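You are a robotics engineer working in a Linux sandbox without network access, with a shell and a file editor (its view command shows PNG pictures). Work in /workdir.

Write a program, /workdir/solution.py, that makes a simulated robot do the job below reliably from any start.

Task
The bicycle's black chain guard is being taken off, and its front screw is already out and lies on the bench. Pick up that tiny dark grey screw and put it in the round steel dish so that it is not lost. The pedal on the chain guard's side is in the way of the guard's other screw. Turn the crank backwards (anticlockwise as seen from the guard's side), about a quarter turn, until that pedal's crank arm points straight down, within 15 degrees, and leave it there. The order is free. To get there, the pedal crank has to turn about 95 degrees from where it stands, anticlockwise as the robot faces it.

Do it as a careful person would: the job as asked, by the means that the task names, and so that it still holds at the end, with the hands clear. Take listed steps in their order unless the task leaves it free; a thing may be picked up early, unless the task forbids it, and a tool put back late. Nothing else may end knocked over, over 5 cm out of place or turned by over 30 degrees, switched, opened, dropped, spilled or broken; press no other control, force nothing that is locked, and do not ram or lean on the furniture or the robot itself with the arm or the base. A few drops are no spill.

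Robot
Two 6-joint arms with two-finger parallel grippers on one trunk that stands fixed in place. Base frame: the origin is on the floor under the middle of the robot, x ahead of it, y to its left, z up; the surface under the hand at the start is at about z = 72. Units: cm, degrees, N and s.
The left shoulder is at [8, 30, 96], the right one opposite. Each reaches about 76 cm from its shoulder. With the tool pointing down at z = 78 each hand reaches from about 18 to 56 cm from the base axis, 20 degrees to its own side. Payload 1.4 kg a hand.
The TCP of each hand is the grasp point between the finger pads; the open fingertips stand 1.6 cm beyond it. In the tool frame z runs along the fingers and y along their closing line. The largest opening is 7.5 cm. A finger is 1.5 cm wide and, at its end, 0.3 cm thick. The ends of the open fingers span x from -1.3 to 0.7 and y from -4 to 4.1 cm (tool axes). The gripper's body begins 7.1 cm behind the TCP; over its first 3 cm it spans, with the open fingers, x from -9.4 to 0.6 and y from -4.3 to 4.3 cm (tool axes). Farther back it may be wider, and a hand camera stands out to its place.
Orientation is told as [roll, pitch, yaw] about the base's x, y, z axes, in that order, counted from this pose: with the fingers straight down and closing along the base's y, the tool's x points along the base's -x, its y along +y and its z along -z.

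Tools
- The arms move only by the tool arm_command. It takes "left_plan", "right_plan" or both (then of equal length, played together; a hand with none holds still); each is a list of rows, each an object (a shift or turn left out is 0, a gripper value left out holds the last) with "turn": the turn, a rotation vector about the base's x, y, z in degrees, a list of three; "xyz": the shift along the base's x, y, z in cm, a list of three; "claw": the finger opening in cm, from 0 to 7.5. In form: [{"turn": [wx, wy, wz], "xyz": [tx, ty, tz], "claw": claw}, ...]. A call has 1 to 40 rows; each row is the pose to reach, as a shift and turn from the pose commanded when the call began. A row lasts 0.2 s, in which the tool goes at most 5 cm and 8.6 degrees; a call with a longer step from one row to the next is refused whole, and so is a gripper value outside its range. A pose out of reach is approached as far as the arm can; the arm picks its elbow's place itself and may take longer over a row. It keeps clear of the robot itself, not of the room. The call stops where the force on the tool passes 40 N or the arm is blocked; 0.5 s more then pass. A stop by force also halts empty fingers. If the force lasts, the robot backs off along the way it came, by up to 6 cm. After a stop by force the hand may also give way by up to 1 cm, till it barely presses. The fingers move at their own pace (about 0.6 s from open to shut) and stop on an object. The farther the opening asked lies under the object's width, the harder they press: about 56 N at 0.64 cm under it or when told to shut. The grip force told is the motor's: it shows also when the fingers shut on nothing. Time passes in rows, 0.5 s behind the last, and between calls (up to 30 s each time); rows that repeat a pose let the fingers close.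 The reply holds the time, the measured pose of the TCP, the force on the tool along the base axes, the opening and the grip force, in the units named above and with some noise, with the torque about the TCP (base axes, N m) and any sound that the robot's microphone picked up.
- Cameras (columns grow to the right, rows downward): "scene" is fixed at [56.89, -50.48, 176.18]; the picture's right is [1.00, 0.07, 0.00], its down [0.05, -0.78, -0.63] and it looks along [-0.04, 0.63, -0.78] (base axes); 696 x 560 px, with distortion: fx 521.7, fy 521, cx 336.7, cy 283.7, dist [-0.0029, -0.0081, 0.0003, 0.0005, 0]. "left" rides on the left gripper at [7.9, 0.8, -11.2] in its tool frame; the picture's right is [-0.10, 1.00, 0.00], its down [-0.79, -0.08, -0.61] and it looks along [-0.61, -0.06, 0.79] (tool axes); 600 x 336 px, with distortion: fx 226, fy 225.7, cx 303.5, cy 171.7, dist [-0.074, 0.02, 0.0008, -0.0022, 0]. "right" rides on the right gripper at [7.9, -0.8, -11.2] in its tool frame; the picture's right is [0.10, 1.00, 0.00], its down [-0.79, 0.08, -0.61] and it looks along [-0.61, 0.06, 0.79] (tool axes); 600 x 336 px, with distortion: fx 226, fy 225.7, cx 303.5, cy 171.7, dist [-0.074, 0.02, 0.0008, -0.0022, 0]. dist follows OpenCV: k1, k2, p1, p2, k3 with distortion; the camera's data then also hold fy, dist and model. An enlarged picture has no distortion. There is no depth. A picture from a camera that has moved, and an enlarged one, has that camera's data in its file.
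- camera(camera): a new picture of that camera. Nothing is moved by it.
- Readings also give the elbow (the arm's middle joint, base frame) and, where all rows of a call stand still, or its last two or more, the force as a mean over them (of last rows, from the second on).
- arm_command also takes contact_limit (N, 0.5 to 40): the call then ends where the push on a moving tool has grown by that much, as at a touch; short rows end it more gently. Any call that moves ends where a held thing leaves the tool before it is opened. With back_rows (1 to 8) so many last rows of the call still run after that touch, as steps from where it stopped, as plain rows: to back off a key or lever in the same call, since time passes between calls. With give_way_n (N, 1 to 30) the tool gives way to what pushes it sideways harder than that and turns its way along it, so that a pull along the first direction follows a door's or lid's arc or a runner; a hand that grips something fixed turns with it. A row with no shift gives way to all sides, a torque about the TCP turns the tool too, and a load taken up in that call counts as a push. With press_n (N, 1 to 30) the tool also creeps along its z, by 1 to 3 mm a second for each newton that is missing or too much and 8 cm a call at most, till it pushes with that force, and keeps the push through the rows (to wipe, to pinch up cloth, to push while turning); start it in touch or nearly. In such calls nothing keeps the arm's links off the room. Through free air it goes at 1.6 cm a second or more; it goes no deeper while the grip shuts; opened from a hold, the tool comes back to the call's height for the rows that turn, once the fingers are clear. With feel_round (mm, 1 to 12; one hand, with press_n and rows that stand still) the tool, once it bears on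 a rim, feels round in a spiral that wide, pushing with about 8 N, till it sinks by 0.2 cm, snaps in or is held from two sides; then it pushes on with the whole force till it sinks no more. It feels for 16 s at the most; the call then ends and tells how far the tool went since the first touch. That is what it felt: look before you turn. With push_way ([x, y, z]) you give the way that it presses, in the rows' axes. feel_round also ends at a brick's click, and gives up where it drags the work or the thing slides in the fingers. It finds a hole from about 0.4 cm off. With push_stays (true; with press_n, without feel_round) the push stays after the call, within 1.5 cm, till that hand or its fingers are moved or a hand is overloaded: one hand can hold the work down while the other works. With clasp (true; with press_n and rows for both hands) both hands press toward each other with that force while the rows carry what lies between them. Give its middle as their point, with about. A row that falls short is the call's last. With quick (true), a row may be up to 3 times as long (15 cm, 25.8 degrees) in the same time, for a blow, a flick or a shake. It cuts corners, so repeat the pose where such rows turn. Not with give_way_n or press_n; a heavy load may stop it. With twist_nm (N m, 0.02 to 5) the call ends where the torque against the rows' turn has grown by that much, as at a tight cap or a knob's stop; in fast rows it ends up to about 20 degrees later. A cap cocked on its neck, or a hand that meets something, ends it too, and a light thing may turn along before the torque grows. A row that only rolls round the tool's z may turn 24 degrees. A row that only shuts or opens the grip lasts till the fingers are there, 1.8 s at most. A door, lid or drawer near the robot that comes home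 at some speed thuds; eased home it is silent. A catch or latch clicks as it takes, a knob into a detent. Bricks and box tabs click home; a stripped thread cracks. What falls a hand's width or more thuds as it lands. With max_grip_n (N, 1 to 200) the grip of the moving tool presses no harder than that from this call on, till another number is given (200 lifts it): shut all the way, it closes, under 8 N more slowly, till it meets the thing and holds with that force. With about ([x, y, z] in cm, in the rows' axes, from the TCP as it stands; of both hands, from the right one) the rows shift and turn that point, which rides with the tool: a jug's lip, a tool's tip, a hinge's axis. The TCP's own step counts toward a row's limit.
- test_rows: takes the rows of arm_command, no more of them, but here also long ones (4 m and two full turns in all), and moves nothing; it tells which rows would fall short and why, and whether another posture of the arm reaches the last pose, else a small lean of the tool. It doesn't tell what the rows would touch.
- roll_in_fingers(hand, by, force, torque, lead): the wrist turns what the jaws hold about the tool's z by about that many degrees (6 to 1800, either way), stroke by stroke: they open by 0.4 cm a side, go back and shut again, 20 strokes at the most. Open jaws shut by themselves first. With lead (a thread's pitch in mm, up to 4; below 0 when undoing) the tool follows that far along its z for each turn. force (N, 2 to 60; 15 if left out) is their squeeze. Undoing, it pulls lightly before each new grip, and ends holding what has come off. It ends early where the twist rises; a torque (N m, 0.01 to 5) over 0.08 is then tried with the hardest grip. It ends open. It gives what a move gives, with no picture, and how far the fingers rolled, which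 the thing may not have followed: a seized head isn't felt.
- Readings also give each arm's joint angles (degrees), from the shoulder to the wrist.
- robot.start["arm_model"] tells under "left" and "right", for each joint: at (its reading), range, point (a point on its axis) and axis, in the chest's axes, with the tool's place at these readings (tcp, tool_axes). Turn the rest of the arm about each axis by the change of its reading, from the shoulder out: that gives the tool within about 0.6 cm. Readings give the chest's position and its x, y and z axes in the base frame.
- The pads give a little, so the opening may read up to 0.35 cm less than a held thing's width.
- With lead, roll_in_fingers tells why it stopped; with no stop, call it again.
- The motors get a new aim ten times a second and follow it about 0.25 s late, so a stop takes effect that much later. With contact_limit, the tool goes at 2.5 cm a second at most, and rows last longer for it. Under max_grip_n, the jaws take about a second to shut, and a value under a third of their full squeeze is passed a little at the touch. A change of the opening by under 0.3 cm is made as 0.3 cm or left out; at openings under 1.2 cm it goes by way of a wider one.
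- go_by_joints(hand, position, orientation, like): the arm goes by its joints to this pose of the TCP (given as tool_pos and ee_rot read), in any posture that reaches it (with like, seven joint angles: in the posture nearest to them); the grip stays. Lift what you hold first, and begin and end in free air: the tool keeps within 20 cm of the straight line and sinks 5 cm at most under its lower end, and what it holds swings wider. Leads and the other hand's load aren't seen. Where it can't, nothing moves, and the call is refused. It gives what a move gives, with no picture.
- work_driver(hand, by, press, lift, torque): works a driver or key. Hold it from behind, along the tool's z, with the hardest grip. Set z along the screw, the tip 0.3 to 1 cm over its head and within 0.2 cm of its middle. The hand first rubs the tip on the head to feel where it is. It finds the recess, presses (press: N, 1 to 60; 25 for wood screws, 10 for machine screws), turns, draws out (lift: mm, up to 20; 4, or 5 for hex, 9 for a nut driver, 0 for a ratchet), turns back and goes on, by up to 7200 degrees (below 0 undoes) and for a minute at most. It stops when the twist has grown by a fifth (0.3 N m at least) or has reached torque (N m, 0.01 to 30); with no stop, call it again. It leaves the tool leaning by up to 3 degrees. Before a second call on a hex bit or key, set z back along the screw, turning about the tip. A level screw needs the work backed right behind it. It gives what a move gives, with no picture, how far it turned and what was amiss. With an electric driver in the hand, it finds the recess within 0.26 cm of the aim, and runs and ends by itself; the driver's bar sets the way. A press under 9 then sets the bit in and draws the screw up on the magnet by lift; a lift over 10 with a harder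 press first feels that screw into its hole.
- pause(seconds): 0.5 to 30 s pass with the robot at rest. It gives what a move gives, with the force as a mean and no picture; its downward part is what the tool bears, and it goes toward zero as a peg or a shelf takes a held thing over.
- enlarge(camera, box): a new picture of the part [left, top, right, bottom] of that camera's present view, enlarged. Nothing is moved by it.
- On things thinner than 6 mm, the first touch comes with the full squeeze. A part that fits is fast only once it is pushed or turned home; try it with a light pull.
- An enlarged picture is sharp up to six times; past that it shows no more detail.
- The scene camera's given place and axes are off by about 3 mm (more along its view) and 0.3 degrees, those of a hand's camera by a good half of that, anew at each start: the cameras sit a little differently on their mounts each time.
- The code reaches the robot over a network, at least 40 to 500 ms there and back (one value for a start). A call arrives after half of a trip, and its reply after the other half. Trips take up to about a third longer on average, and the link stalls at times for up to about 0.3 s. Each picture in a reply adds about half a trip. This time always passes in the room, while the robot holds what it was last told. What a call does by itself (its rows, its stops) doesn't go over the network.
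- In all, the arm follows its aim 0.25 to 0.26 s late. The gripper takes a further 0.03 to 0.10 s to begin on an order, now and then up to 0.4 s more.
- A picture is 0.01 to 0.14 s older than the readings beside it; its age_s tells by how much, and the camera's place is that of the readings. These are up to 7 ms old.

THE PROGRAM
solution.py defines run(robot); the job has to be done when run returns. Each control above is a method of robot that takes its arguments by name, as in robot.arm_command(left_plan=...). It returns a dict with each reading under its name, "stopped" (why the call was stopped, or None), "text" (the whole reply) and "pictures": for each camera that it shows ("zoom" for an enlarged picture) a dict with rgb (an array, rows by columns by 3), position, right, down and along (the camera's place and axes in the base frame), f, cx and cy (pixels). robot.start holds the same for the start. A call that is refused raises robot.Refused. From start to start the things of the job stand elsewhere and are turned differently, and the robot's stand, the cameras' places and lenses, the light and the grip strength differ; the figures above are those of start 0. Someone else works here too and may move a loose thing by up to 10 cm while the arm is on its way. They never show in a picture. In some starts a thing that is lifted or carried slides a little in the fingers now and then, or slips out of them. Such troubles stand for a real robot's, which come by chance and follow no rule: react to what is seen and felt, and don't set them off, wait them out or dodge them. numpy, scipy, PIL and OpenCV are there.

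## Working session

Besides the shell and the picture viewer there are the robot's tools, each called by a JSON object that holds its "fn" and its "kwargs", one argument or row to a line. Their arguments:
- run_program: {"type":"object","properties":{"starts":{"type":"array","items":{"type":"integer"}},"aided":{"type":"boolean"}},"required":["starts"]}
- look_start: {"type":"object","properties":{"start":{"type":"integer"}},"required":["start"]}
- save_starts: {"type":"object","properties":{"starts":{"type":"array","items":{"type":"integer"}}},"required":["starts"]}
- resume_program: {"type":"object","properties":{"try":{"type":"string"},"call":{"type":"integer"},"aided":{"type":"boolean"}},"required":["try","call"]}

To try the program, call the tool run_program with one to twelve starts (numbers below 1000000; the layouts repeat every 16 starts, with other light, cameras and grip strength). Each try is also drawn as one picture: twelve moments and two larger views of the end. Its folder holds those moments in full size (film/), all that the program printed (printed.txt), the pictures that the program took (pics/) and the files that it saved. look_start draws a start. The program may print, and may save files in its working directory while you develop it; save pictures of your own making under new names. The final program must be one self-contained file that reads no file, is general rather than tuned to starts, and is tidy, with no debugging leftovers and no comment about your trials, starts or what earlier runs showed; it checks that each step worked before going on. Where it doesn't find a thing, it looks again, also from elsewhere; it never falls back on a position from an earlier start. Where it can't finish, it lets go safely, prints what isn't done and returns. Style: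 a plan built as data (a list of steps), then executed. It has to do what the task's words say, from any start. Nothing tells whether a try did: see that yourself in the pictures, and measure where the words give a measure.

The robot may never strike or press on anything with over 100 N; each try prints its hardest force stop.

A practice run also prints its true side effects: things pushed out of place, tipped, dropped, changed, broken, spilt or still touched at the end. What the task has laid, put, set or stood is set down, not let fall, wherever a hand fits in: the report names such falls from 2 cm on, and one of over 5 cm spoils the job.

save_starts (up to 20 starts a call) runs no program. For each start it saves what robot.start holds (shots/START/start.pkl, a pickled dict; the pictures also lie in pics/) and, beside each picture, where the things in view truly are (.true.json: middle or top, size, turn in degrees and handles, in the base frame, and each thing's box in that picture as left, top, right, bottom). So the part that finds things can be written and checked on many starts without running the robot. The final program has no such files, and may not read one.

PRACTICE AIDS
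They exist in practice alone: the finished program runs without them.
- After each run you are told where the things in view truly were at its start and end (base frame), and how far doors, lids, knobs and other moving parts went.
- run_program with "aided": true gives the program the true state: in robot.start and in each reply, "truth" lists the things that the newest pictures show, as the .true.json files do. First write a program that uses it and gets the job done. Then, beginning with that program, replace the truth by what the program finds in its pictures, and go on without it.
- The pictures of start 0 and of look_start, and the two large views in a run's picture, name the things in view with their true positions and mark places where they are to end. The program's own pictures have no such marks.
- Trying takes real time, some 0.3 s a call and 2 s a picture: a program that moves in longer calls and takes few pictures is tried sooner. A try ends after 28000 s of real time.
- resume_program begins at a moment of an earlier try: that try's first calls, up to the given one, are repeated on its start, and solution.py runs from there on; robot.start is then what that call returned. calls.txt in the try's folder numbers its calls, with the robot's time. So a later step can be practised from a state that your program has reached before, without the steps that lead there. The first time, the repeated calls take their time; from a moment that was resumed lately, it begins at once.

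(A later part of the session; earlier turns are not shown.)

```bash
cd /workdir; cat src/1_see.py
```

```text
"""Put the chain guard's loose screw in the steel dish, then turn the near pedal straight down.

All places are kept in the scene camera's frame.  The hands' readings are some degrees off, so
every hand picture is matched against the scene camera's view of the bench's pattern, which tells
where that hand truly is.  Units: cm and degrees.
"""
from collections import namedtuple
from copy import copy
from itertools import product

import cv2
import numpy as np
from scipy.optimize import least_squares
from scipy.spatial.transform import Rotation

BENCH_Z = 72.0
WORK_X, WORK_Y = (32.0, 88.0), (-56.0, 32.0)    # the part of the bench that is searched
UP = np.array([0.0, 0.0, 1.0])

HEAD_RADIUS, HEAD_HEIGHT = 0.5, 0.4
SHANK_RADIUS, SHANK_LENGTH = 0.26, 1.1

RIM_RADIUS, FLOOR_RADIUS, FOOT_RADIUS = 7.4, 6.35, 6.0
DISH_HEIGHT, DISH_FLOOR = 4.25, 1.35

CRANK_LENGTH = 17.9
AXLE_HEIGHT = 33.8                              # over the bench
PEDAL_HALF = np.array([4.2, 3.3, 1.15])         # along its spindle, across its tread, thickness
RING_RADIUS = 10.0
ARM_DEPTH, RING_DEPTH, FRAME_DEPTH = 6.4, 10.4, 14.9    # behind the pedal's middle
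BICYCLE_BOXES = [                               # middle (behind the pedal, along y, over the axle), half size
    ((FRAME_DEPTH, 44, 20), (7, 56, 31)),           # chain ring, guard and stays
    ((FRAME_DEPTH + 7, -50, 22), (13, 50, 28)),     # down tube, mudguard and far pedal
    ((FRAME_DEPTH - 1, -63, 0), (5, 35, 40)),       # front wheel
    ((FRAME_DEPTH, 55, 0), (4, 35, 40))]            # rear wheel
CRANK_DOWN = -90.0                              # crank angles count from +y towards +z


class Trouble(Exception):
    """A step did not work."""


# ---------------------------------------------------------------- geometry

def spun(axis, degrees):
    """Rotation matrices about a unit axis (or many) by an angle (or many)."""
    vectors = np.asarray(axis, float) * np.asarray(degrees, float)[..., None]
    matrices = Rotation.from_rotvec(vectors.reshape(-1, 3), degrees=True).as_matrix()
    return matrices.reshape(vectors.shape[:-1] + (3, 3))


def turn_matrix(vector):
    return Rotation.from_rotvec(vector, degrees=True).as_matrix()


def turn_vector(matrix):
    return Rotation.from_matrix(matrix).as_rotvec(degrees=True)


def level(heading):
    """The level unit vector with this heading."""
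    angle = np.radians(heading)
    return np.stack([np.cos(angle), np.sin(angle), 0 * angle], -1)


def unit(vector):
    return vector / np.linalg.norm(vector, axis=-1, keepdims=True)


def in_work_area(point):
    return WORK_X[0] < point[0] < WORK_X[1] and WORK_Y[0] < point[1] < WORK_Y[1]


def blur(image, sigma):
    return cv2.GaussianBlur(image, (0, 0), sigma)


class View:
    """A picture and the camera that took it."""

    def __init__(self, picture):
        self.rgb = np.ascontiguousarray(picture["rgb"], np.uint8)
        self.size = np.array(self.rgb.shape[1::-1])
        self.eye = np.array(picture["position"], float)
        self.axes = np.array([picture["right"], picture["down"], picture["along"]], float)
        self.focal = np.array([picture["f"], picture.get("fy", picture["f"])], float)
        self.centre = np.array([picture["cx"], picture["cy"]], float)
        self.dist = picture.get("dist")

    def moved(self, turn, pivot, shift):
        view = copy(self)
        view.eye = pivot + turn @ (self.eye - pivot) + shift
        view.axes = self.axes @ turn.T
        return view

    def distort(self, xy):
        if self.dist is None:
            return xy
        k1, k2, p1, p2, k3 = self.dist
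        x, y = np.moveaxis(np.clip(xy, -3, 3), -1, 0)
        r2 = x * x + y * y
        gain = 1 + r2 * (k1 + r2 * (k2 + r2 * k3))
        bent = np.stack([x * gain + 2 * p1 * x * y + p2 * (r2 + 2 * x * x),
                         y * gain + 2 * p2 * x * y + p1 * (r2 + 2 * y * y)], -1)
        return np.where(r2[..., None] < 4, bent, 10 * xy)

    def project(self, points):
        local = (np.asarray(points, float) - self.eye) @ self.axes.T
        xy = local[..., :2] / np.maximum(local[..., 2:], 1e-2)
        return self.centre + self.focal * self.distort(xy)

    def on_plane(self, pixels, z):
        seen = (np.asarray(pixels, float) - self.centre) / self.focal
        xy = seen
        for _ in range(0 if self.dist is None else 6):
            xy = xy + seen - self.distort(xy)
        rays = xy @ self.axes[:2] + self.axes[2]
        return self.eye + rays * (z - self.eye[2]) / np.minimum(rays[..., 2:], -1e-2)

    def sample(self, image, points):
        """The image's values at a 2-D array of places in the room, and which are in view."""
        pixels = self.project(points)
        inside = np.all((pixels >= 0) & (pixels <= self.size - 1), -1)
        pixels = np.clip(pixels, -1, self.size).astype(np.float32)
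        values = cv2.remap(image, pixels, None, cv2.INTER_LINEAR, borderMode=cv2.BORDER_REPLICATE)
        return values, inside

    def scale_at(self, point):
        """Pixels to the centimetre at that place."""
        return self.focal[0] / max((point - self.eye) @ self.axes[2], 1.0)

    def box_round(self, points):
        """The picture's box that holds these places, or None if they are out of view."""
        pixels = self.project(points)
        low = np.clip(np.floor(pixels.min(0)), 0, self.size)
        high = np.clip(np.ceil(pixels.max(0)), 0, self.size)
        return [int(edge) for edge in (*low, *high)] if np.all(high - low >= 8) else None


# ---------------------------------------------------------------- where a hand camera truly is

def bright_part(rgb):
    grey = blur(rgb.max(-1), 1)
    return cv2.erode((grey > 0.55 * np.percentile(grey, 80)).astype(np.uint8), np.ones((5, 5)))


def pattern(rgb, valid):
    """The bench's veins, freed of shading and colour cast."""
    logs = np.log(rgb.astype(np.float32) + 8)
    weight = valid.astype(np.float32)[..., None]
    layers = np.stack([2 * (logs[..., 0] - logs[..., 2]), logs.mean(-1)], -1) * weight
    fine, coarse = (blur(layers, s) / (blur(weight, s)[..., None] + 1e-4) for s in (1, 6))
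    return np.clip(fine - coarse, -0.15, 0.15) * weight


def peak_offset(before, peak, after):
    return 0.5 * (before - after) / min(before - 2 * peak + after, -1e-9)


def match_bench(view, references, reach, half):
    """Bench points known from the reference views, and the pixels at which `view` shows them."""
    width, height = view.size
    ground = view.on_plane(np.stack(np.meshgrid(np.arange(width), np.arange(height)), -1), BENCH_Z)
    near = np.linalg.norm(ground - view.eye, axis=-1) < min(150, 7 * (view.eye[2] - BENCH_Z))
    expected, known = np.zeros((height, width, 2), np.float32), np.zeros((height, width), bool)
    for reference in references:
        layers, inside = reference.sample(np.dstack([reference.rgb, bright_part(reference.rgb)]), ground)
        valid = inside & near & (layers[..., 3] > 0)
        expected[valid] = pattern(layers[..., :3], valid)[valid]
        known |= valid
    clear = bright_part(view.rgb)
    seen = np.pad(pattern(view.rgb, clear), ((reach, reach), (reach, reach), (0, 0)))
    points, pixels = [], []
    for v, u in product(range(half, height - half, 12), range(half, width - half, 16)):
        patch = np.s_[v - half:v + half + 1, u - half:u + half + 1]
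        if known[patch].mean() < 0.8 or clear[patch].mean() < 0.7:
            continue
        window = seen[v - half:v + half + 1 + 2 * reach, u - half:u + half + 1 + 2 * reach]
        fit = cv2.matchTemplate(window, expected[patch], cv2.TM_CCOEFF_NORMED)
        j, i = np.unravel_index(np.argmax(fit), fit.shape)
        if fit[j, i] > 0.5 and 0 < min(i, j) and max(i, j) < 2 * reach:
            points.append(ground[v, u])
            pixels.append([u + i - reach + peak_offset(*fit[j, i - 1:i + 2]),
                           v + j - reach + peak_offset(*fit[j - 1:j + 2, i])])
    return np.array(points), np.array(pixels)


def register(view, references, pivot, doubt):
    """The turn about `pivot` and the shift that lay `view` onto the bench's pattern, or None.

    `doubt` is how many degrees the view may be off."""
    def misses(change):
        placed = view.moved(turn_matrix(change[:3]), pivot, change[3:])
        return placed.project(points) - pixels

    def residuals(change, softness):
        miss = misses(change)
        length = np.linalg.norm(miss, axis=1, keepdims=True) + 1e-9
        robust = miss / length * np.sqrt(np.log1p((length / softness) ** 2))
        return np.r_[robust.ravel(), change[:3] / doubt, change[3:] / 0.7]

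    change = np.zeros(6)
    for reach, half in ((int(12 + 3 * doubt), 20), (10, 16), (5, 14)):
        placed = view.moved(turn_matrix(change[:3]), pivot, change[3:])
        points, pixels = match_bench(placed, references, reach, half)
        if len(points) < 12:
            return None
        for softness in (reach / 3, max(1.0, reach / 10)):
            change = least_squares(residuals, change, args=(softness,), max_nfev=40).x
    agreeing = np.linalg.norm(misses(change), axis=1) < 1.5
    if agreeing.sum() < 25 or agreeing.mean() < 0.5 or np.linalg.norm(change[3:]) > 4:
        return None
    return turn_matrix(change[:3]), change[3:]


# ---------------------------------------------------------------- the dish

def circle_votes(view, grid, radius):
    """For each middle on a level grid, the share of a circle round it along which the view shows an edge."""
    cell = grid[0, 1, 0] - grid[0, 0, 0]
    span = cell * np.arange(-round(radius / cell) - 3, round(radius / cell) + 4)
    offset = span[None] + 1j * span[:, None]
    ring = np.exp(-0.5 * ((np.abs(offset) - radius) / 0.15) ** 2)
    kernel = ring / ring.sum() * np.exp(2j * np.angle(offset))
    grey, inside = view.sample(np.log(blur(view.rgb.mean(-1, dtype=np.float32), 0.7) + 8), grid)
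    slope = cv2.Scharr(grey, -1, 1, 0) / 32 + 1j * cv2.Scharr(grey, -1, 0, 1) / 32
    edges = inside * np.clip(np.abs(slope) / 0.04, 0, 1) ** 2 * np.exp(2j * np.angle(slope))
    return sum(cv2.filter2D(np.float32(part(edges)), -1, np.float32(part(kernel)), borderType=cv2.BORDER_CONSTANT)
               for part in (np.real, np.imag)).clip(0, 1)


def find_dish(views, last_seen=None):
    """The middle of the dish's foot, from the circles that its rim and its floor make; None if unseen."""
    xs, ys = (np.arange(low - 8, high + 8, 0.2) for low, high in (WORK_X, WORK_Y))
    grid = np.stack(np.broadcast_arrays(xs[None], ys[:, None], BENCH_Z), -1)
    votes = np.array([np.sqrt(circle_votes(view, grid + DISH_HEIGHT * UP, RIM_RADIUS)
                              * (circle_votes(view, grid + DISH_FLOOR * UP, FLOOR_RADIUS) + 0.1)) for view in views])
    bonus = 1 if last_seen is None else 1 + (np.linalg.norm(grid - last_seen, axis=-1) < 1)
    j, i = np.unravel_index(np.argmax(bonus * (votes ** 2).sum(0)), votes.shape[1:])
    log("dish", xs[i], ys[j], votes[:, j, i], [v[np.hypot(xs[None] - xs[i], ys[:, None] - ys[j]) > 2].max() for v in votes])  # DEV
    return grid[j, i] if votes[:, j, i].max() > 0.5 else None


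# ---------------------------------------------------------------- the screw

# foot: the floor under its middle; heading: from its tip to its head, None if it stands upright
Screw = namedtuple("Screw", "foot head heading likeness")


def darkening(rgb, window):
    """How much darker than its surroundings each pixel is in all three colours, from 0 to 1."""
    around = cv2.medianBlur(rgb, int(np.clip(window, 5, 250)) | 1).astype(np.float32)
    return 1 - ((blur(rgb.astype(np.float32), 0.7) + 4) / (around + 4)).max(-1)


def in_dish(place, dish):
    return np.linalg.norm((place - dish)[:2]) < FLOOR_RADIUS


def find_specks(view, dish):
    """Places on the bench or in the dish where the view shows a lone dark spot of about the screw's size."""
    middle = view.on_plane(view.size / 2, BENCH_Z)
    dark = darkening(view.rgb, 5 * max(view.scale_at(middle), view.focal[0] / 200))
    mask = cv2.morphologyEx(np.uint8(dark > 0.3), cv2.MORPH_CLOSE, np.ones((3, 3)))
    count, _, stats, centres = cv2.connectedComponentsWithStats(mask)
    grey = view.rgb.max(-1)
    bench = np.percentile(grey, 80)
    circle = level(np.arange(0, 360, 15))[None] * 1.8
    specks = []
    for (left, top, width, height, area), centre in zip(stats[1:count], centres[1:count]):
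        place = view.on_plane(centre, BENCH_Z + DISH_FLOOR + 0.6) - 0.6 * UP
        if not in_dish(place, dish):
            place = view.on_plane(centre, BENCH_Z + 0.6) - 0.6 * UP
        scale = view.scale_at(place)
        if not (in_work_area(place) and 0.1 < area / scale ** 2 < 2.5 and max(width, height) < 3.4 * scale):
            continue
        surroundings, _ = view.sample(grey, place + 0.6 * UP + circle)
        if np.percentile(surroundings, 35) > 0.5 * bench:
            specks.append((dark[top:top + height, left:left + width].max() * min(area / scale ** 2, 0.6), place))
    return [place for _, place in sorted(specks, key=lambda speck: -speck[0])]


def screw_shape(heading):
    """The head's height, and the edge points of the head and of the shank about the head's middle."""
    if heading is None:
        axis, height = UP, SHANK_LENGTH + HEAD_HEIGHT / 2
    else:
        axis = unit(SHANK_LENGTH * level(heading) + (HEAD_RADIUS - SHANK_RADIUS) * UP)
        height = HEAD_RADIUS * np.hypot(*axis[:2]) + HEAD_HEIGHT / 2 * axis[2]
    spokes = spun(axis, np.arange(0, 360, 20)) @ level((heading or 0) + 90)
    ends = (HEAD_HEIGHT / 2, -HEAD_HEIGHT / 2, -HEAD_HEIGHT / 2 - SHANK_LENGTH)
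    return height, [np.vstack([radius * spokes + end * axis for end in pair])
                    for radius, pair in ((HEAD_RADIUS, ends[:2]), (SHANK_RADIUS, ends[1:]))]


def facing(view, place):
    """Two unit vectors that span the plane square to the line of sight to that place."""
    sight = unit(place - view.eye)
    across = unit(np.cross(sight, UP + 1e-3))
    return np.array([across, np.cross(sight, across)])


def screw_fits(view, place, reach=1.2):
    """For each way that the screw may stand or lie, its best fit to the dark spot near `place` on the floor."""
    scale, half = 20, 26                        # pixels to the centimetre; half a template's width
    for reach in (reach, 0.6):
        middle = place + 0.7 * UP
        sight, frame = unit(middle - view.eye), facing(view, middle)
        radius = half + int(reach * scale)
        steps = np.arange(-radius - 16, radius + 17) / scale
        smooth = blur(view.rgb, max(0.3, 0.4 * view.scale_at(middle) / scale))
        crop, _ = view.sample(smooth, middle + np.stack(np.meshgrid(steps, steps), -1) @ frame)
        contrast = darkening(crop, 3.2 * scale)[16:-16, 16:-16]
        dark = cv2.morphologyEx(np.clip((contrast - 0.12) / 0.22, 0, 1), cv2.MORPH_CLOSE,
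                                cv2.getStructuringElement(cv2.MORPH_ELLIPSE, (7, 7)))
        dark += 0.12 * (np.indices(dark.shape).sum(0) % 2)      # a fine chequer, so that faint spots fit badly
        fits = []
        for heading in [None, *range(0, 360, 15)]:
            height, parts = screw_shape(heading)
            head = height * UP + (0 if heading is None else SHANK_LENGTH / 2 * level(heading))
            template = np.zeros((2 * half + 1,) * 2, np.uint8)
            for part in parts:
                rays = place + head + part - view.eye
                flat = rays * ((middle - view.eye) @ sight / (rays @ sight))[:, None] @ frame.T
                hull = cv2.convexHull(np.int32(np.rint(8 * (flat * scale + half))))
                cv2.fillConvexPoly(template, hull, 255, shift=3)
            fit = cv2.matchTemplate(dark, blur(np.float32(template), 1.0), cv2.TM_CCOEFF_NORMED)
            _, likeness, _, corner = cv2.minMaxLoc(fit)
            through = middle + (np.array(corner) + half - radius) / scale @ frame
            foot = view.on_plane(view.project(through), middle[2]) - 0.7 * UP
            fits.append(Screw(foot, foot + head, heading, likeness))
        place = likeliest(fits).foot
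    darkest = contrast[radius - 12:radius + 13, radius - 12:radius + 13].max()
    log("fit", likeliest(fits)[::2], likeliest(fits).likeness, "standing", fits[0].likeness, "contrast", darkest)  # DEV
    keep_picture(np.hstack([crop[16:-16, 16:-16], np.uint8(np.dstack([dark * 225] * 3))]))  # DEV
    return fits if darkest > 0.42 else [fit._replace(likeness=0.0) for fit in fits]


def likeliest(screws):
    return max(screws, key=lambda screw: screw.likeness)


def evidence(view, fits, dish):
    """How much these fits speak for a screw; little if the spot is the edge of some larger thing."""
    screw = likeliest(fits)
    middle = screw.foot + 0.7 * UP
    ring = middle + 1.4 * level(np.arange(0, 360, 5))[None, :, :2] @ facing(view, middle)
    green, _ = view.sample(blur(view.rgb[..., 1], max(0.3, 0.06 * view.scale_at(middle))), ring)
    alone = in_dish(screw.foot, dish) or green.min() > 0.6 * np.percentile(green, 70)
    return max(screw.likeness - 0.62, 0) * (1 if alone else 0.4)


def agreed_screw(sightings):
    """The last sighting's fit for the way of standing or lying that all sightings agree on best.

    From one side alone, a standing screw looks like one that lies with its head away."""
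    likeness = np.array([[fit.likeness for fit in fits] for fits in sightings])
    feet = np.array([[fit.foot for fit in fits] for fits in sightings])
    spread = np.linalg.norm(feet - feet.mean(0), axis=-1)
    agreement = (likeness - 0.1 * spread).sum(0)
    log("agreed", len(sightings), "standing", agreement[0], "lying", agreement[1:].max(), 15 * np.argmax(agreement[1:]), "spread", spread[:, np.argmax(agreement)])  # DEV
    return sightings[-1][np.argmax(agreement)]


# ---------------------------------------------------------------- the crank

class Crank:
    """The near crank; rows of `values` hold the pedal's middle, the axle's heading, the crank's
    angle and the tread's slant."""

    def __init__(self, values):
        self.values = np.asarray(values, float)
        self.pedal = self.values[..., :3]
        self.heading, self.angle, self.slant = np.moveaxis(self.values[..., 3:], -1, 0)
        self.frame = spun(UP, self.heading)
        self.axle = self.frame[..., 0]
        self.arm_frame = self.frame @ spun([1, 0, 0], self.angle)
        self.pedal_frame = self.frame @ spun([1, 0, 0], self.slant)
        self.hub = self.pedal - CRANK_LENGTH * self.arm_frame[..., 1]    # in the pedal's plane
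        self.arm_middle = (self.pedal + self.hub) / 2 + ARM_DEPTH * self.axle

    def turned(self, angle, slant):
        pedal = self.hub + CRANK_LENGTH * (self.frame @ spun([1, 0, 0], angle))[..., 1]
        return Crank(np.r_[pedal, self.heading, angle, slant])

    def faces(self, place):
        """Whether that place is on this crank's side of the bicycle."""
        return (place - self.hub) @ self.axle < FRAME_DEPTH + 3

    def obstacles(self):
        """Boxes (middle, frame, half size) round the pedal, its arm and the rest of the bicycle."""
        return [(self.pedal, self.pedal_frame, PEDAL_HALF + [2.5, 0.5, 0.5]),
                (self.arm_middle, self.arm_frame, np.array([1.5, 11, 2])),
                *((self.hub + self.frame @ middle, self.frame, np.array(half)) for middle, half in BICYCLE_BOXES)]

    def outline(self, eye, margin, count):
        """Points just inside and just outside the outlines that `eye` sees, and their weights."""
        boxes = [(self.pedal, self.pedal_frame, PEDAL_HALF, 1.0),
                 (self.arm_middle, self.arm_frame, np.array([0.5, 7.5, 0.65]), 0.5)]
        inner, outer, weights = [], [], []
        for middle, frame, half, worth in boxes:
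            sight = np.einsum("nij,ni->nj", frame, eye - middle)
            back = frame.transpose(0, 2, 1)
            for along, signs in product(range(3), product((-1, 1), repeat=2)):
                out = np.roll([0, *signs], along)
                edge = np.tile(out * half, (count, 1))
                edge[:, along] = half[along] * ((2 * np.arange(count) + 1) / count - 1)
                inner.append(middle[:, None] + (edge - out * np.minimum(margin, 0.8 * half)) @ back)
                outer.append(middle[:, None] + (edge + out * margin) @ back)
                on_outline = (sight * out > half).sum(1) == 1
                length = 2 * half[along] * np.sqrt(1 - unit(sight)[:, along] ** 2)
                weights.append(np.repeat((worth * on_outline * length / count)[:, None], count, 1))
        spokes = spun([1, 0, 0], np.linspace(-170, -40, 5 * count))[..., 1] @ self.frame.transpose(0, 2, 1)
        ring = self.hub + RING_DEPTH * self.axle
        inner.append(ring[:, None] + (RING_RADIUS - margin) * spokes)
        outer.append(ring[:, None] + (RING_RADIUS + margin) * spokes)
        square_on = np.abs((unit(eye - ring) * self.axle).sum(1))
        weights.append(np.repeat(square_on[:, None] * 3.2 / count, 5 * count, 1))
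        return [np.concatenate(parts, 1) for parts in (inner, outer, weights)]


def crank_scorer(views, margin, count):
    """A function that tells, for each view, the length of cranks' outlines that is dark on bright."""
    darkness = []
    for view in views:
        grey = view.rgb.mean(-1, dtype=np.float32)
        dark = np.clip((0.55 - grey / np.percentile(grey, 85)) / 0.2, 0, 1).astype(np.float32)
        scale = view.scale_at(np.array([60.0, 10.0, BENCH_Z + AXLE_HEIGHT]))
        darkness.append(blur(dark, np.clip(0.5 * margin * scale, 0.6, 12)))

    def score(values):
        scores = []
        for start in range(0, len(values), 4000):
            cranks, block = Crank(values[start:start + 4000]), []
            for view, dark in zip(views, darkness):
                inner, outer, weights = cranks.outline(view.eye, margin, count)
                (within, seen), (without, also_seen) = view.sample(dark, inner), view.sample(dark, outer)
                block.append((weights * seen * also_seen * (1.5 * within - without - 0.5)).sum(1))
            scores.append(block)
        return np.hstack(scores)
    return score


def find_crank(views, hubs, angles, heading):
    """The crank that fits the views best, searched about these hubs and angles, or None."""
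    arms = CRANK_LENGTH * (spun(UP, heading) @ spun([1, 0, 0], angles))[..., 1]
    values = np.array([[*(hub + arm), heading, angle, slant]
                       for hub in hubs for arm, angle in zip(arms, angles) for slant in (-45, 0, 45, 90)])
    ranked = values[np.argsort(-crank_scorer(views, 1.0, 2)(values).sum(0))]
    rivals = []
    while len(rivals) < 6 and len(ranked):
        rivals.append(ranked[0])
        ranked = ranked[(np.linalg.norm(ranked[:, :3] - ranked[0, :3], axis=1) > 3) | (ranked[:, 5] != ranked[0, 5])]
    random = np.random.default_rng(0)
    for margin, kept in ((0.7, 3), (0.4, 2), (0.2, 1)):
        score = crank_scorer(views, margin, 5)
        for shrink in (1, 0.8, 0.6, 0.5, 0.4):
            for index, rival in enumerate(rivals):
                tries = rival + random.normal(size=(250, 6)) * [1, 1, 1, 4, 5, 18] * margin * shrink
                rivals[index] = tries[np.argsort(-score(tries).sum(0))[:10]].mean(0)
        scores = score(np.array(rivals))
        order = np.argsort(-scores.sum(0))[:kept]
        log("cranks", np.array(rivals)[order], scores.sum(0))  # DEV
        rivals, support = [rivals[index] for index in order], scores[:, order[0]]
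    log("crank", rivals[0], support)  # DEV
    return Crank(rivals[0]) if np.sort(support)[-2:].min() > 6 and support.sum() > 22 else None
```

```bash
cd /workdir; cat src/3_job.py
```

```text
# ---------------------------------------------------------------- the job's steps

GATE_HEIGHT, CARRY_HEIGHT, HOVER_HEIGHT = 9.0, 6.3, 3.3     # of the fingertips over the bench
CRANK_TOLERANCE = 9.0                                       # off straight down
DISH_PLAY = 1.2                                             # sightings this close are of an unmoved dish

# where a hand looks from: x, y to its own side, z, heading and tilt
BENCH_LOOKOUTS = [(24, 30, 100, -30, 35), (32, 16, 104, -10, 25), (33, 34, 102, -15, 20)]
CRANK_LOOKOUTS = [((32, 26, 121, -20, 47), (32, 20, 121, -35, 47)),     # the left hand's and the right one's
                  ((33, 32, 120, -20, 47), (32, 16, 120, -25, 47)),
                  ((32, 18, 120, -8, 47), (33, 25, 120, -34, 47))]


def corners(low, high):
    return np.array(list(product(*zip(low, high))), float)


def round_about(place, reach):
    """The corners of a low box round a place on the bench."""
    return corners(place - [reach, reach, 0], place + [reach, reach, 2])


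def gate_before(pose):
    """The pose above and behind this one from which the hand comes down."""
    return shifted(at_height(pose, GATE_HEIGHT), -4 * unit(np.cross(pose.axes[..., 1], UP)))


def carried_from(start):
    """The lead-in of a hand that brings the screw from `start`."""
    return lambda poses: [start, at_height(poses, CARRY_HEIGHT)]


def drawn_back(pose, distance):
    return shifted(pose, -distance * pose.axes[:, 2])


def grip_slant(crank):
    """The tread's slant, or the nearest one that the wrist can take."""
    return np.clip((crank.slant + 20) % 180 - 20, 15, 130)


def at_pedal(crank):
    """The left hand's pose with its pads on the pedal's two treads; it leans, to spare the wrist."""
    axes = aimed(crank.heading, 90, grip_slant(crank) - 90) @ spun([0, 1, 0], 25)
    return Pose(crank.pedal - 2.0 * crank.axle + 0.5 * axes[:, 0], axes)


class Job:
    """What is known of the bench, and the steps that work on it."""

    def __init__(self, robot):
        self.robot = robot
        self.left, self.right = self.arms = Arm(robot, "left"), Arm(robot, "right")
        self.scene = View(robot.start["pictures"]["scene"])
        self.references, self.sightings = [], []
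        self.crank = self.dish = self.screw = None
        self.arm = self.grasp = self.spot = None    # the arm at work, its poses at the screw and in the dish
        self.way_out = None                         # how the arm at work gets clear
        self.attempt = 0

    # ---- looking

    def scene_zoom(self, points):
        box = self.scene.box_round(points)
        return box and View(self.robot.enlarge(camera="scene", box=box)["pictures"]["zoom"])

    def zooms(self, hand_views, points):
        """Enlarged views of these places from the scene camera and from the hands."""
        views = [self.scene_zoom(points)] + [arm.zoom(view, points) for arm, view in hand_views.items()]
        for view in views: view and keep_view("zoom", view, None)  # DEV
        return [view for view in views if view]

    def look_from(self, lookouts):
        """Take the hands to these lookouts, and return their views that match the bench."""
        for arm, lookout in zip(self.arms, lookouts):
            arm.go(arm.lookout(*lookout))
        views = {arm: arm.look(self.references) for arm in self.arms}
        return {arm: view for arm, view in views.items() if view}

    def scene_tiles(self):
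        """The two halves of the work area, enlarged from the scene camera."""
        middle = sum(WORK_Y) / 2
        tiles = [self.scene_zoom(corners((WORK_X[0], low, BENCH_Z), (WORK_X[1], high, BENCH_Z)))
                 for low, high in ((WORK_Y[0], middle + 3), (middle - 3, WORK_Y[1]))]
        return [tile for tile in tiles if tile]

    def map_bench(self):
        """Picture the bench with the arms out of the way, and learn where the hands truly are."""
        self.rest_arms()
        self.references = [View(self.robot.camera(camera="scene")["pictures"]["scene"]), *self.scene_tiles()]
        views = self.look_from([BENCH_LOOKOUTS[self.attempt % len(BENCH_LOOKOUTS)]] * 2)
        if not all(arm.matched for arm in self.arms):
            raise Trouble("a hand's picture does not match the bench")
        self.references = [*views.values(), *self.references]
        for view in self.references: keep_view("reference", view, None)  # DEV

    def locate_crank(self):
        """Find the crank: at first anywhere with its pedal to the rear, later at any angle about its hub."""
        if self.crank is None:
            hubs = np.array(list(product(np.arange(46, 76, 1.5), np.arange(-14, 16, 1.5), [BENCH_Z + AXLE_HEIGHT])))
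            angles, heading = np.arange(-15, 26, 5), 0
            space = corners((46, -14, BENCH_Z + 14), (80, 30, BENCH_Z + 40))
        else:
            hubs = self.crank.hub + np.array(list(product((-1, 0, 1), repeat=3)))
            angles, heading = np.arange(-140, 26, 5), self.crank.heading
            space = corners(self.crank.hub - [7, 14, 22], self.crank.hub + [12, 23, 8])
        for lookouts in np.roll(CRANK_LOOKOUTS, -self.attempt, 0):
            views = self.zooms(self.look_from(lookouts), space)
            for view in views: keep_view("crank", view, None)  # DEV
            crank = len(views) > 1 and find_crank(views, hubs, angles, heading)
            if crank:
                self.crank = crank
                log_truth(self.robot, "right pedal", crank.pedal)  # DEV
                return
        raise Trouble("the crank was not found")

    def surveys(self):
        """Find the dish from one lookout after another; yield the hands' views and enlarged ones."""
        near_side = corners((42, -35, BENCH_Z), (75, 18, BENCH_Z + 4))
        for lookout in np.roll(BENCH_LOOKOUTS, -self.attempt, 0):
            hand_views = self.look_from([lookout] * 2)
            views = self.scene_tiles() + [arm.zoom(view, near_side) for arm, view in hand_views.items()]
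            views = [view for view in views if view]
            for view in views: keep_view("survey", view, None)  # DEV
            dish = find_dish([*views, *hand_views.values()])
            if dish is not None:
                self.dish = dish
                yield hand_views, views

    def locate_screw(self):
        """Find the screw: the speck that looks most like it from all sides.  Tell if it is in the dish."""
        for hand_views, views in self.surveys():
            specks = [(view, screw_fits(view, place)) for view in views
                      for place in find_specks(view, self.dish)[:8] if self.crank.faces(place)]
            places = []
            for _, fits in sorted(specks, key=lambda speck: -evidence(*speck, self.dish)):
                screw = likeliest(fits)
                if screw.likeness > 0.6 and all(np.linalg.norm(screw.foot - place) > 2 for place in places):
                    places.append(screw.foot)
            rivals = [[(view, screw_fits(view, place)) for view in self.zooms(hand_views, round_about(place, 4))]
                      for place in places[:3]]
            support = [sum(evidence(*sighting, self.dish) for sighting in rival) for rival in rivals]
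            log("specks", places, support)  # DEV
            if max(support, default=0) > 0.25:
                clear = [fits for _, fits in rivals[np.argmax(support)] if likeliest(fits).likeness > 0.62]
                self.sightings = sorted(clear, key=lambda fits: likeliest(fits).likeness)
                self.screw = agreed_screw(self.sightings)
                log_truth(self.robot, "steel parts dish", self.dish); log_truth(self.robot, "front guard screw", self.screw.foot)  # DEV
                return in_dish(self.screw.foot, self.dish)
        raise Trouble("the dish was not found" if self.dish is None else "the screw was not found")

    def hand_view(self):
        view = self.arm.look(self.references)
        if view is None:
            raise Trouble("the hand's picture does not match the bench")
        return view

    def sight_dish(self, view):
        """See the dish again, from the hand and the scene camera; tell how far it has moved, None if unseen."""
        views = [view, *self.zooms({}, round_about(self.dish, 18))]
        keep_view("dish", views[-1], None)  # DEV
        before, dish = self.dish, find_dish(views, self.dish)
        if dish is None:
            return None
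        log_truth(self.robot, "steel parts dish", dish)  # DEV
        self.dish = dish
        return np.linalg.norm(dish - before)

    def sight_screw(self, reach):
        """See the screw again from the hand, near the place where it was, with the dish still in its place."""
        view = self.hand_view()
        if (self.sight_dish(view) or 0) > DISH_PLAY:
            raise Trouble("the dish has been moved")
        close = self.arm.zoom(view, round_about(self.screw.foot, reach + 2.5))
        fits = close and screw_fits(close, self.screw.foot, reach)
        seen = fits and likeliest(fits)
        if not seen or seen.likeness < 0.65 or np.linalg.norm(seen.foot - self.screw.foot) > reach:
            raise Trouble("the screw is no longer where it was")
        keep_view("close", close, self.arm.pose)  # DEV
        self.sightings.append(fits)
        self.screw = agreed_screw(self.sightings)
        log_truth(self.robot, "front guard screw", self.screw.foot)  # DEV

    # ---- the screw

    def choose_pinch(self, arm, points, rise, lead_in, screw_heading=None):
        """The arm's best pose for having one of these points between its pads, and how good it is."""
        outward = np.degrees(np.arctan2(*(points[0] - arm.base)[1::-1]))
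        options = product(range(len(points)), np.arange(-80, 81, 8), np.arange(10, 51, 2.5))
        index, swing, tilt = np.array(list(options)).T
        poses = pinch_pose(np.array(points)[index.astype(int)], aimed(outward + swing, tilt), rise)
        rating = rate_routes(arm, [*lead_in(poses), poses], self.dish, self.crank)
        rating -= 0.3 * (swing / 80) ** 2 + 0.2 * ((tilt - 20) / 30) ** 2 + 0.08 * index
        if screw_heading is not None:
            rating -= 0.7 * np.abs(np.sin(np.radians(outward + swing - screw_heading)))
        best = np.argmax(rating)
        log("pinch", arm.side, points[int(index[best])], "swing", swing[best], "tilt", tilt[best], "rating", rating[best], "bend", arm.posture(poses)[0][best], "room", clearance(arm.posture(poses)[2], self.dish, self.crank)[best])  # DEV
        return Pose(poses.place[best], poses.axes[best]), rating[best]

    def choose_landing(self, arm, start):
        """Where and how the arm sets the screw down in the dish, coming from `start`."""
        back = unit((arm.base - self.dish) * [1, 1, 0])
        points = [self.dish + shift * back + (DISH_FLOOR + 1.4) * UP for shift in (0, 1.2, 2.4)]
        return self.choose_pinch(arm, points, 1.0, carried_from(start))

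    def hold(self):
        """The point of the screw that the pads are to take, and its height over the fingertips."""
        if self.screw.heading is None:
            return self.screw.head, 1.1
        return (self.screw.foot + self.screw.head) / 2 + 0.2 * UP, 0.45

    def plan_pick(self):
        """Choose the arm and its pose at the screw, preferring an arm that also reaches the dish."""
        (point, rise), choices = self.hold(), []
        for arm in self.arms:
            def lead_in(poses):
                return [arm.rest, gate_before(poses), at_height(poses, HOVER_HEIGHT)]
            grasp, rating = self.choose_pinch(arm, [point], rise, lead_in, self.screw.heading)
            if rating > -np.inf:
                _, onward = self.choose_landing(arm, at_height(grasp, CARRY_HEIGHT))
                choices.append((rating + max(onward, -3), arm, grasp))
        if not choices:
            raise Trouble("no arm reaches the screw")
        _, self.arm, self.grasp = max(choices, key=lambda choice: choice[0])

    def approach_screw(self):
        self.rest_arms()
        self.arm.set_fingers(NARROW)
        self.way_out = self.leave_bench
        self.arm.go(gate_before(self.grasp))
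        self.sight_screw(1.5)

    def straddle_screw(self):
        """Come down in stages, aiming anew from a picture, till the screw is between the pads."""
        def goal():
            point, rise = self.hold()
            return pinch_pose(point, self.grasp.axes, rise)
        self.arm.go(at_height(goal(), HOVER_HEIGHT + 3), at_height(goal(), HOVER_HEIGHT), step=1.5)
        self.sight_screw(1.2)
        self.arm.settle(at_height(goal(), 2.4), [0.4, 0.15, 0.7])
        log("miss", self.arm.miss(goal()))  # DEV
        self.arm.settle(at_height(goal(), 1.1), [0.25, 0.12, 0.5], step=0.5)
        log("miss", self.arm.miss(goal()))  # DEV
        self.arm.settle(goal(), [0.3, 0.15, 0.25], step=0.5)
        if self.screw.heading is not None:      # a lying screw takes fingertips that touch the bench
            self.arm.nudge(at_height(goal(), -0.35), step=0.3)
        log("miss", self.arm.miss(goal()))  # DEV
        view = self.hand_view(); keep_view("straddle", self.arm.zoom(view, round_about(self.screw.foot, 3)), self.arm.pose)  # DEV
        if np.any(np.abs(self.arm.miss(goal())) > [0.8, 0.6, 0.6]):
            raise Trouble("the fingers did not get round the screw")

    def holds_screw(self):
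        return 0.12 < self.arm.opening < 1.9

    def check_hold(self):
        if not self.holds_screw():
            raise Trouble("the fingers do not hold the screw")

    def lift_screw(self):
        self.arm.set_fingers(0, force=7)
        self.check_hold()
        self.arm.settle(at_height(self.arm.pose, CARRY_HEIGHT), [1.5, 1.5, 0.5])
        inject(self, "lift")  # DEV
        self.check_hold()

    def carry_screw(self):
        """Take the screw over the dish, following the dish if it is moved meanwhile."""
        for _ in range(5):
            self.spot, rating = self.choose_landing(self.arm, self.arm.pose)
            if inject(self, "relay"): rating = -np.inf  # DEV
            if rating == -np.inf:
                self.choose_relay()
                raise Trouble(f"the {self.arm.side} arm does not reach the dish")
            self.arm.go(at_height(self.spot, CARRY_HEIGHT), step=2.0)
            inject(self, "carry")  # DEV
            self.check_hold()
            moved = self.sight_dish(self.hand_view())
            if inject(self, "blind"): moved = None  # DEV
            if moved is None:
                self.withdraw()
                if not any(self.surveys()):
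                    raise Trouble("the dish was not found")
                self.rest_arms()
            elif moved < DISH_PLAY:
                return
        raise Trouble("the dish does not stay in its place")

    def choose_relay(self):
        """Have the screw put back at a free spot that both arms reach."""
        spots = [np.array([50.0, y, BENCH_Z + 1.3]) for y in (0, 7, -7, 14, -14)]
        spots = [spot for spot in spots if np.linalg.norm(spot - self.dish) > RIM_RADIUS + 5]
        relay, rating = self.choose_pinch(self.arm, spots, 1.0, carried_from(self.arm.pose))
        if rating > -np.inf:
            self.grasp = relay

    def set_screw_down(self):
        self.arm.settle(self.spot, [0.8, 0.8, 0.35])
        self.check_hold()
        self.arm.set_fingers(NARROW - 0.5)
        self.arm.go(at_height(self.spot, CARRY_HEIGHT + 1), step=1.5)

    def check_screw(self):
        view, floor = self.hand_view(), np.r_[self.spot.place[:2], BENCH_Z + DISH_FLOOR]
        close = self.arm.zoom(view, round_about(floor, 6))
        keep_view("check", close, None)  # DEV
        screw = close and likeliest(screw_fits(close, floor, 2.0))
        if inject(self, "check"): screw = None  # DEV
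        if self.sight_dish(view) is None or not (screw and screw.likeness > 0.55 and in_dish(screw.foot, self.dish)):
            raise Trouble("the screw is not seen in the dish")

    def withdraw(self):
        """Rise clear of the dish's rim and go to the rest pose."""
        pose = self.arm.pose
        if height_of(pose) < CARRY_HEIGHT + 2:
            self.arm.retire(at_height(pose, CARRY_HEIGHT + 1), gate_before(pose))
        else:
            self.arm.retire()

    def leave_bench(self):
        """Put the screw back on the bench if it is still held, and withdraw."""
        if self.holds_screw():
            raised = at_height(self.arm.pose, max(height_of(self.arm.pose), CARRY_HEIGHT))
            self.arm.go(raised, at_height(self.grasp, CARRY_HEIGHT), step=2.0)
            self.arm.settle(at_height(self.grasp, 0.4), [1.0, 1.0, 0.35])
        self.arm.set_fingers(NARROW - 0.5)
        self.withdraw()

    # ---- the crank

    def grip_pedal(self):
        """Slide the open fingers over the pedal and shut them; tell if the crank is down already."""
        self.arm, crank = self.left, self.crank
        if abs(crank.angle - CRANK_DOWN) < CRANK_TOLERANCE:
            return True
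        self.right.retire()
        self.arm.set_fingers(WIDE)
        on = shifted(at_pedal(crank), -0.4 * crank.arm_frame[:, 2])     # a forward push would drive the wheel
        self.arm.go(drawn_back(on, 15))
        self.way_out = self.leave_pedal
        self.arm.go(drawn_back(on, 9), step=1.5)
        self.arm.settle(drawn_back(on, 8), [0.6, 0.6, 0.6])
        keep_view("pre", self.arm.corrected(self.robot.camera(camera="left")["pictures"]["left"]), self.arm.pose)  # DEV
        self.arm.nudge(on, step=0.5, contact_limit=20)
        keep_view("in", self.arm.corrected(self.robot.camera(camera="left")["pictures"]["left"]), self.arm.pose)  # DEV
        self.arm.set_fingers(0, force=30)
        log_truth(self.robot, "right pedal", self.arm.pose.place + crank.pedal - at_pedal(crank).place, True)  # DEV
        self.check_pedal_hold()

    def check_pedal_hold(self):
        if not 1.5 < self.arm.opening < 4.5:
            raise Trouble("the fingers do not hold the pedal")

    def turn_crank(self):
        """Lead the pedal round its circle till it is straight under the axle."""
        count = int(abs(CRANK_DOWN - self.crank.angle) / 3) + 2
        arc = [at_pedal(self.crank.turned(angle, slant)) for angle, slant in
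               np.linspace((self.crank.angle, grip_slant(self.crank)), (CRANK_DOWN, 40), count)[1:]]
        if inject(self, "half"): arc = arc[:len(arc) * 2 // 3]  # DEV
        self.arm.go(*arc)
        self.arm.nudge(arc[-1])
        self.check_pedal_hold()

    def leave_pedal(self):
        self.arm.set_fingers(WIDE)
        pose = self.arm.pose
        self.arm.go(drawn_back(pose, 14 + (pose.place - self.crank.hub) @ self.crank.axle), step=1.5)
        self.arm.retire()

    def check_crank(self):
        self.locate_crank()
        if abs(self.crank.angle - CRANK_DOWN) > CRANK_TOLERANCE:
            raise Trouble(f"the crank is {abs(self.crank.angle - CRANK_DOWN):.0f} degrees off straight down")

    # ---- either

    def get_clear(self):
        """Let go where it is safe, and take the arm at work back to its rest."""
        if self.way_out:
            self.way_out()
            self.way_out = None

    def rest_arms(self):
        for arm in self.arms:
            arm.retire()


# ---------------------------------------------------------------- the plan

Goal = namedtuple("Goal", "what tries steps")   # a step that returns true has found the goal reached

PLAN = [
    Goal("put the screw in the dish", 8, [
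        Job.map_bench, Job.locate_crank, Job.locate_screw, Job.plan_pick, Job.approach_screw, Job.straddle_screw,
        Job.lift_screw, Job.carry_screw, Job.set_screw_down, Job.check_screw, Job.get_clear]),
    Goal("turn the crank straight down", 4, [
        Job.map_bench, Job.locate_crank, Job.grip_pedal, Job.turn_crank, Job.get_clear, Job.check_crank]),
    Goal("take the hands clear", 3, [Job.get_clear, Job.rest_arms]),
]


def pursue(job, goal):
    """Run the goal's steps, from the first one again after any trouble; tell if it was reached."""
    for job.attempt in range(goal.tries):
        try:
            for step in [Job.get_clear, *goal.steps]:
                log("STEP", step.__name__)  # DEV
                if step(job):
                    break
            return True
        except (Trouble, job.robot.Refused) as trouble:
            log("TROUBLE", trouble)  # DEV
            print(f"Trying to {goal.what}: {trouble}.")
    return False


def run(robot):
    job = Job(robot)
    undone = []
    for goal in PLAN:
        if not pursue(job, goal):
            undone.append(goal.what)
    print("Not done: " + "; ".join(undone) + "." if undone else "The screw is in the dish and the crank points down.")
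```

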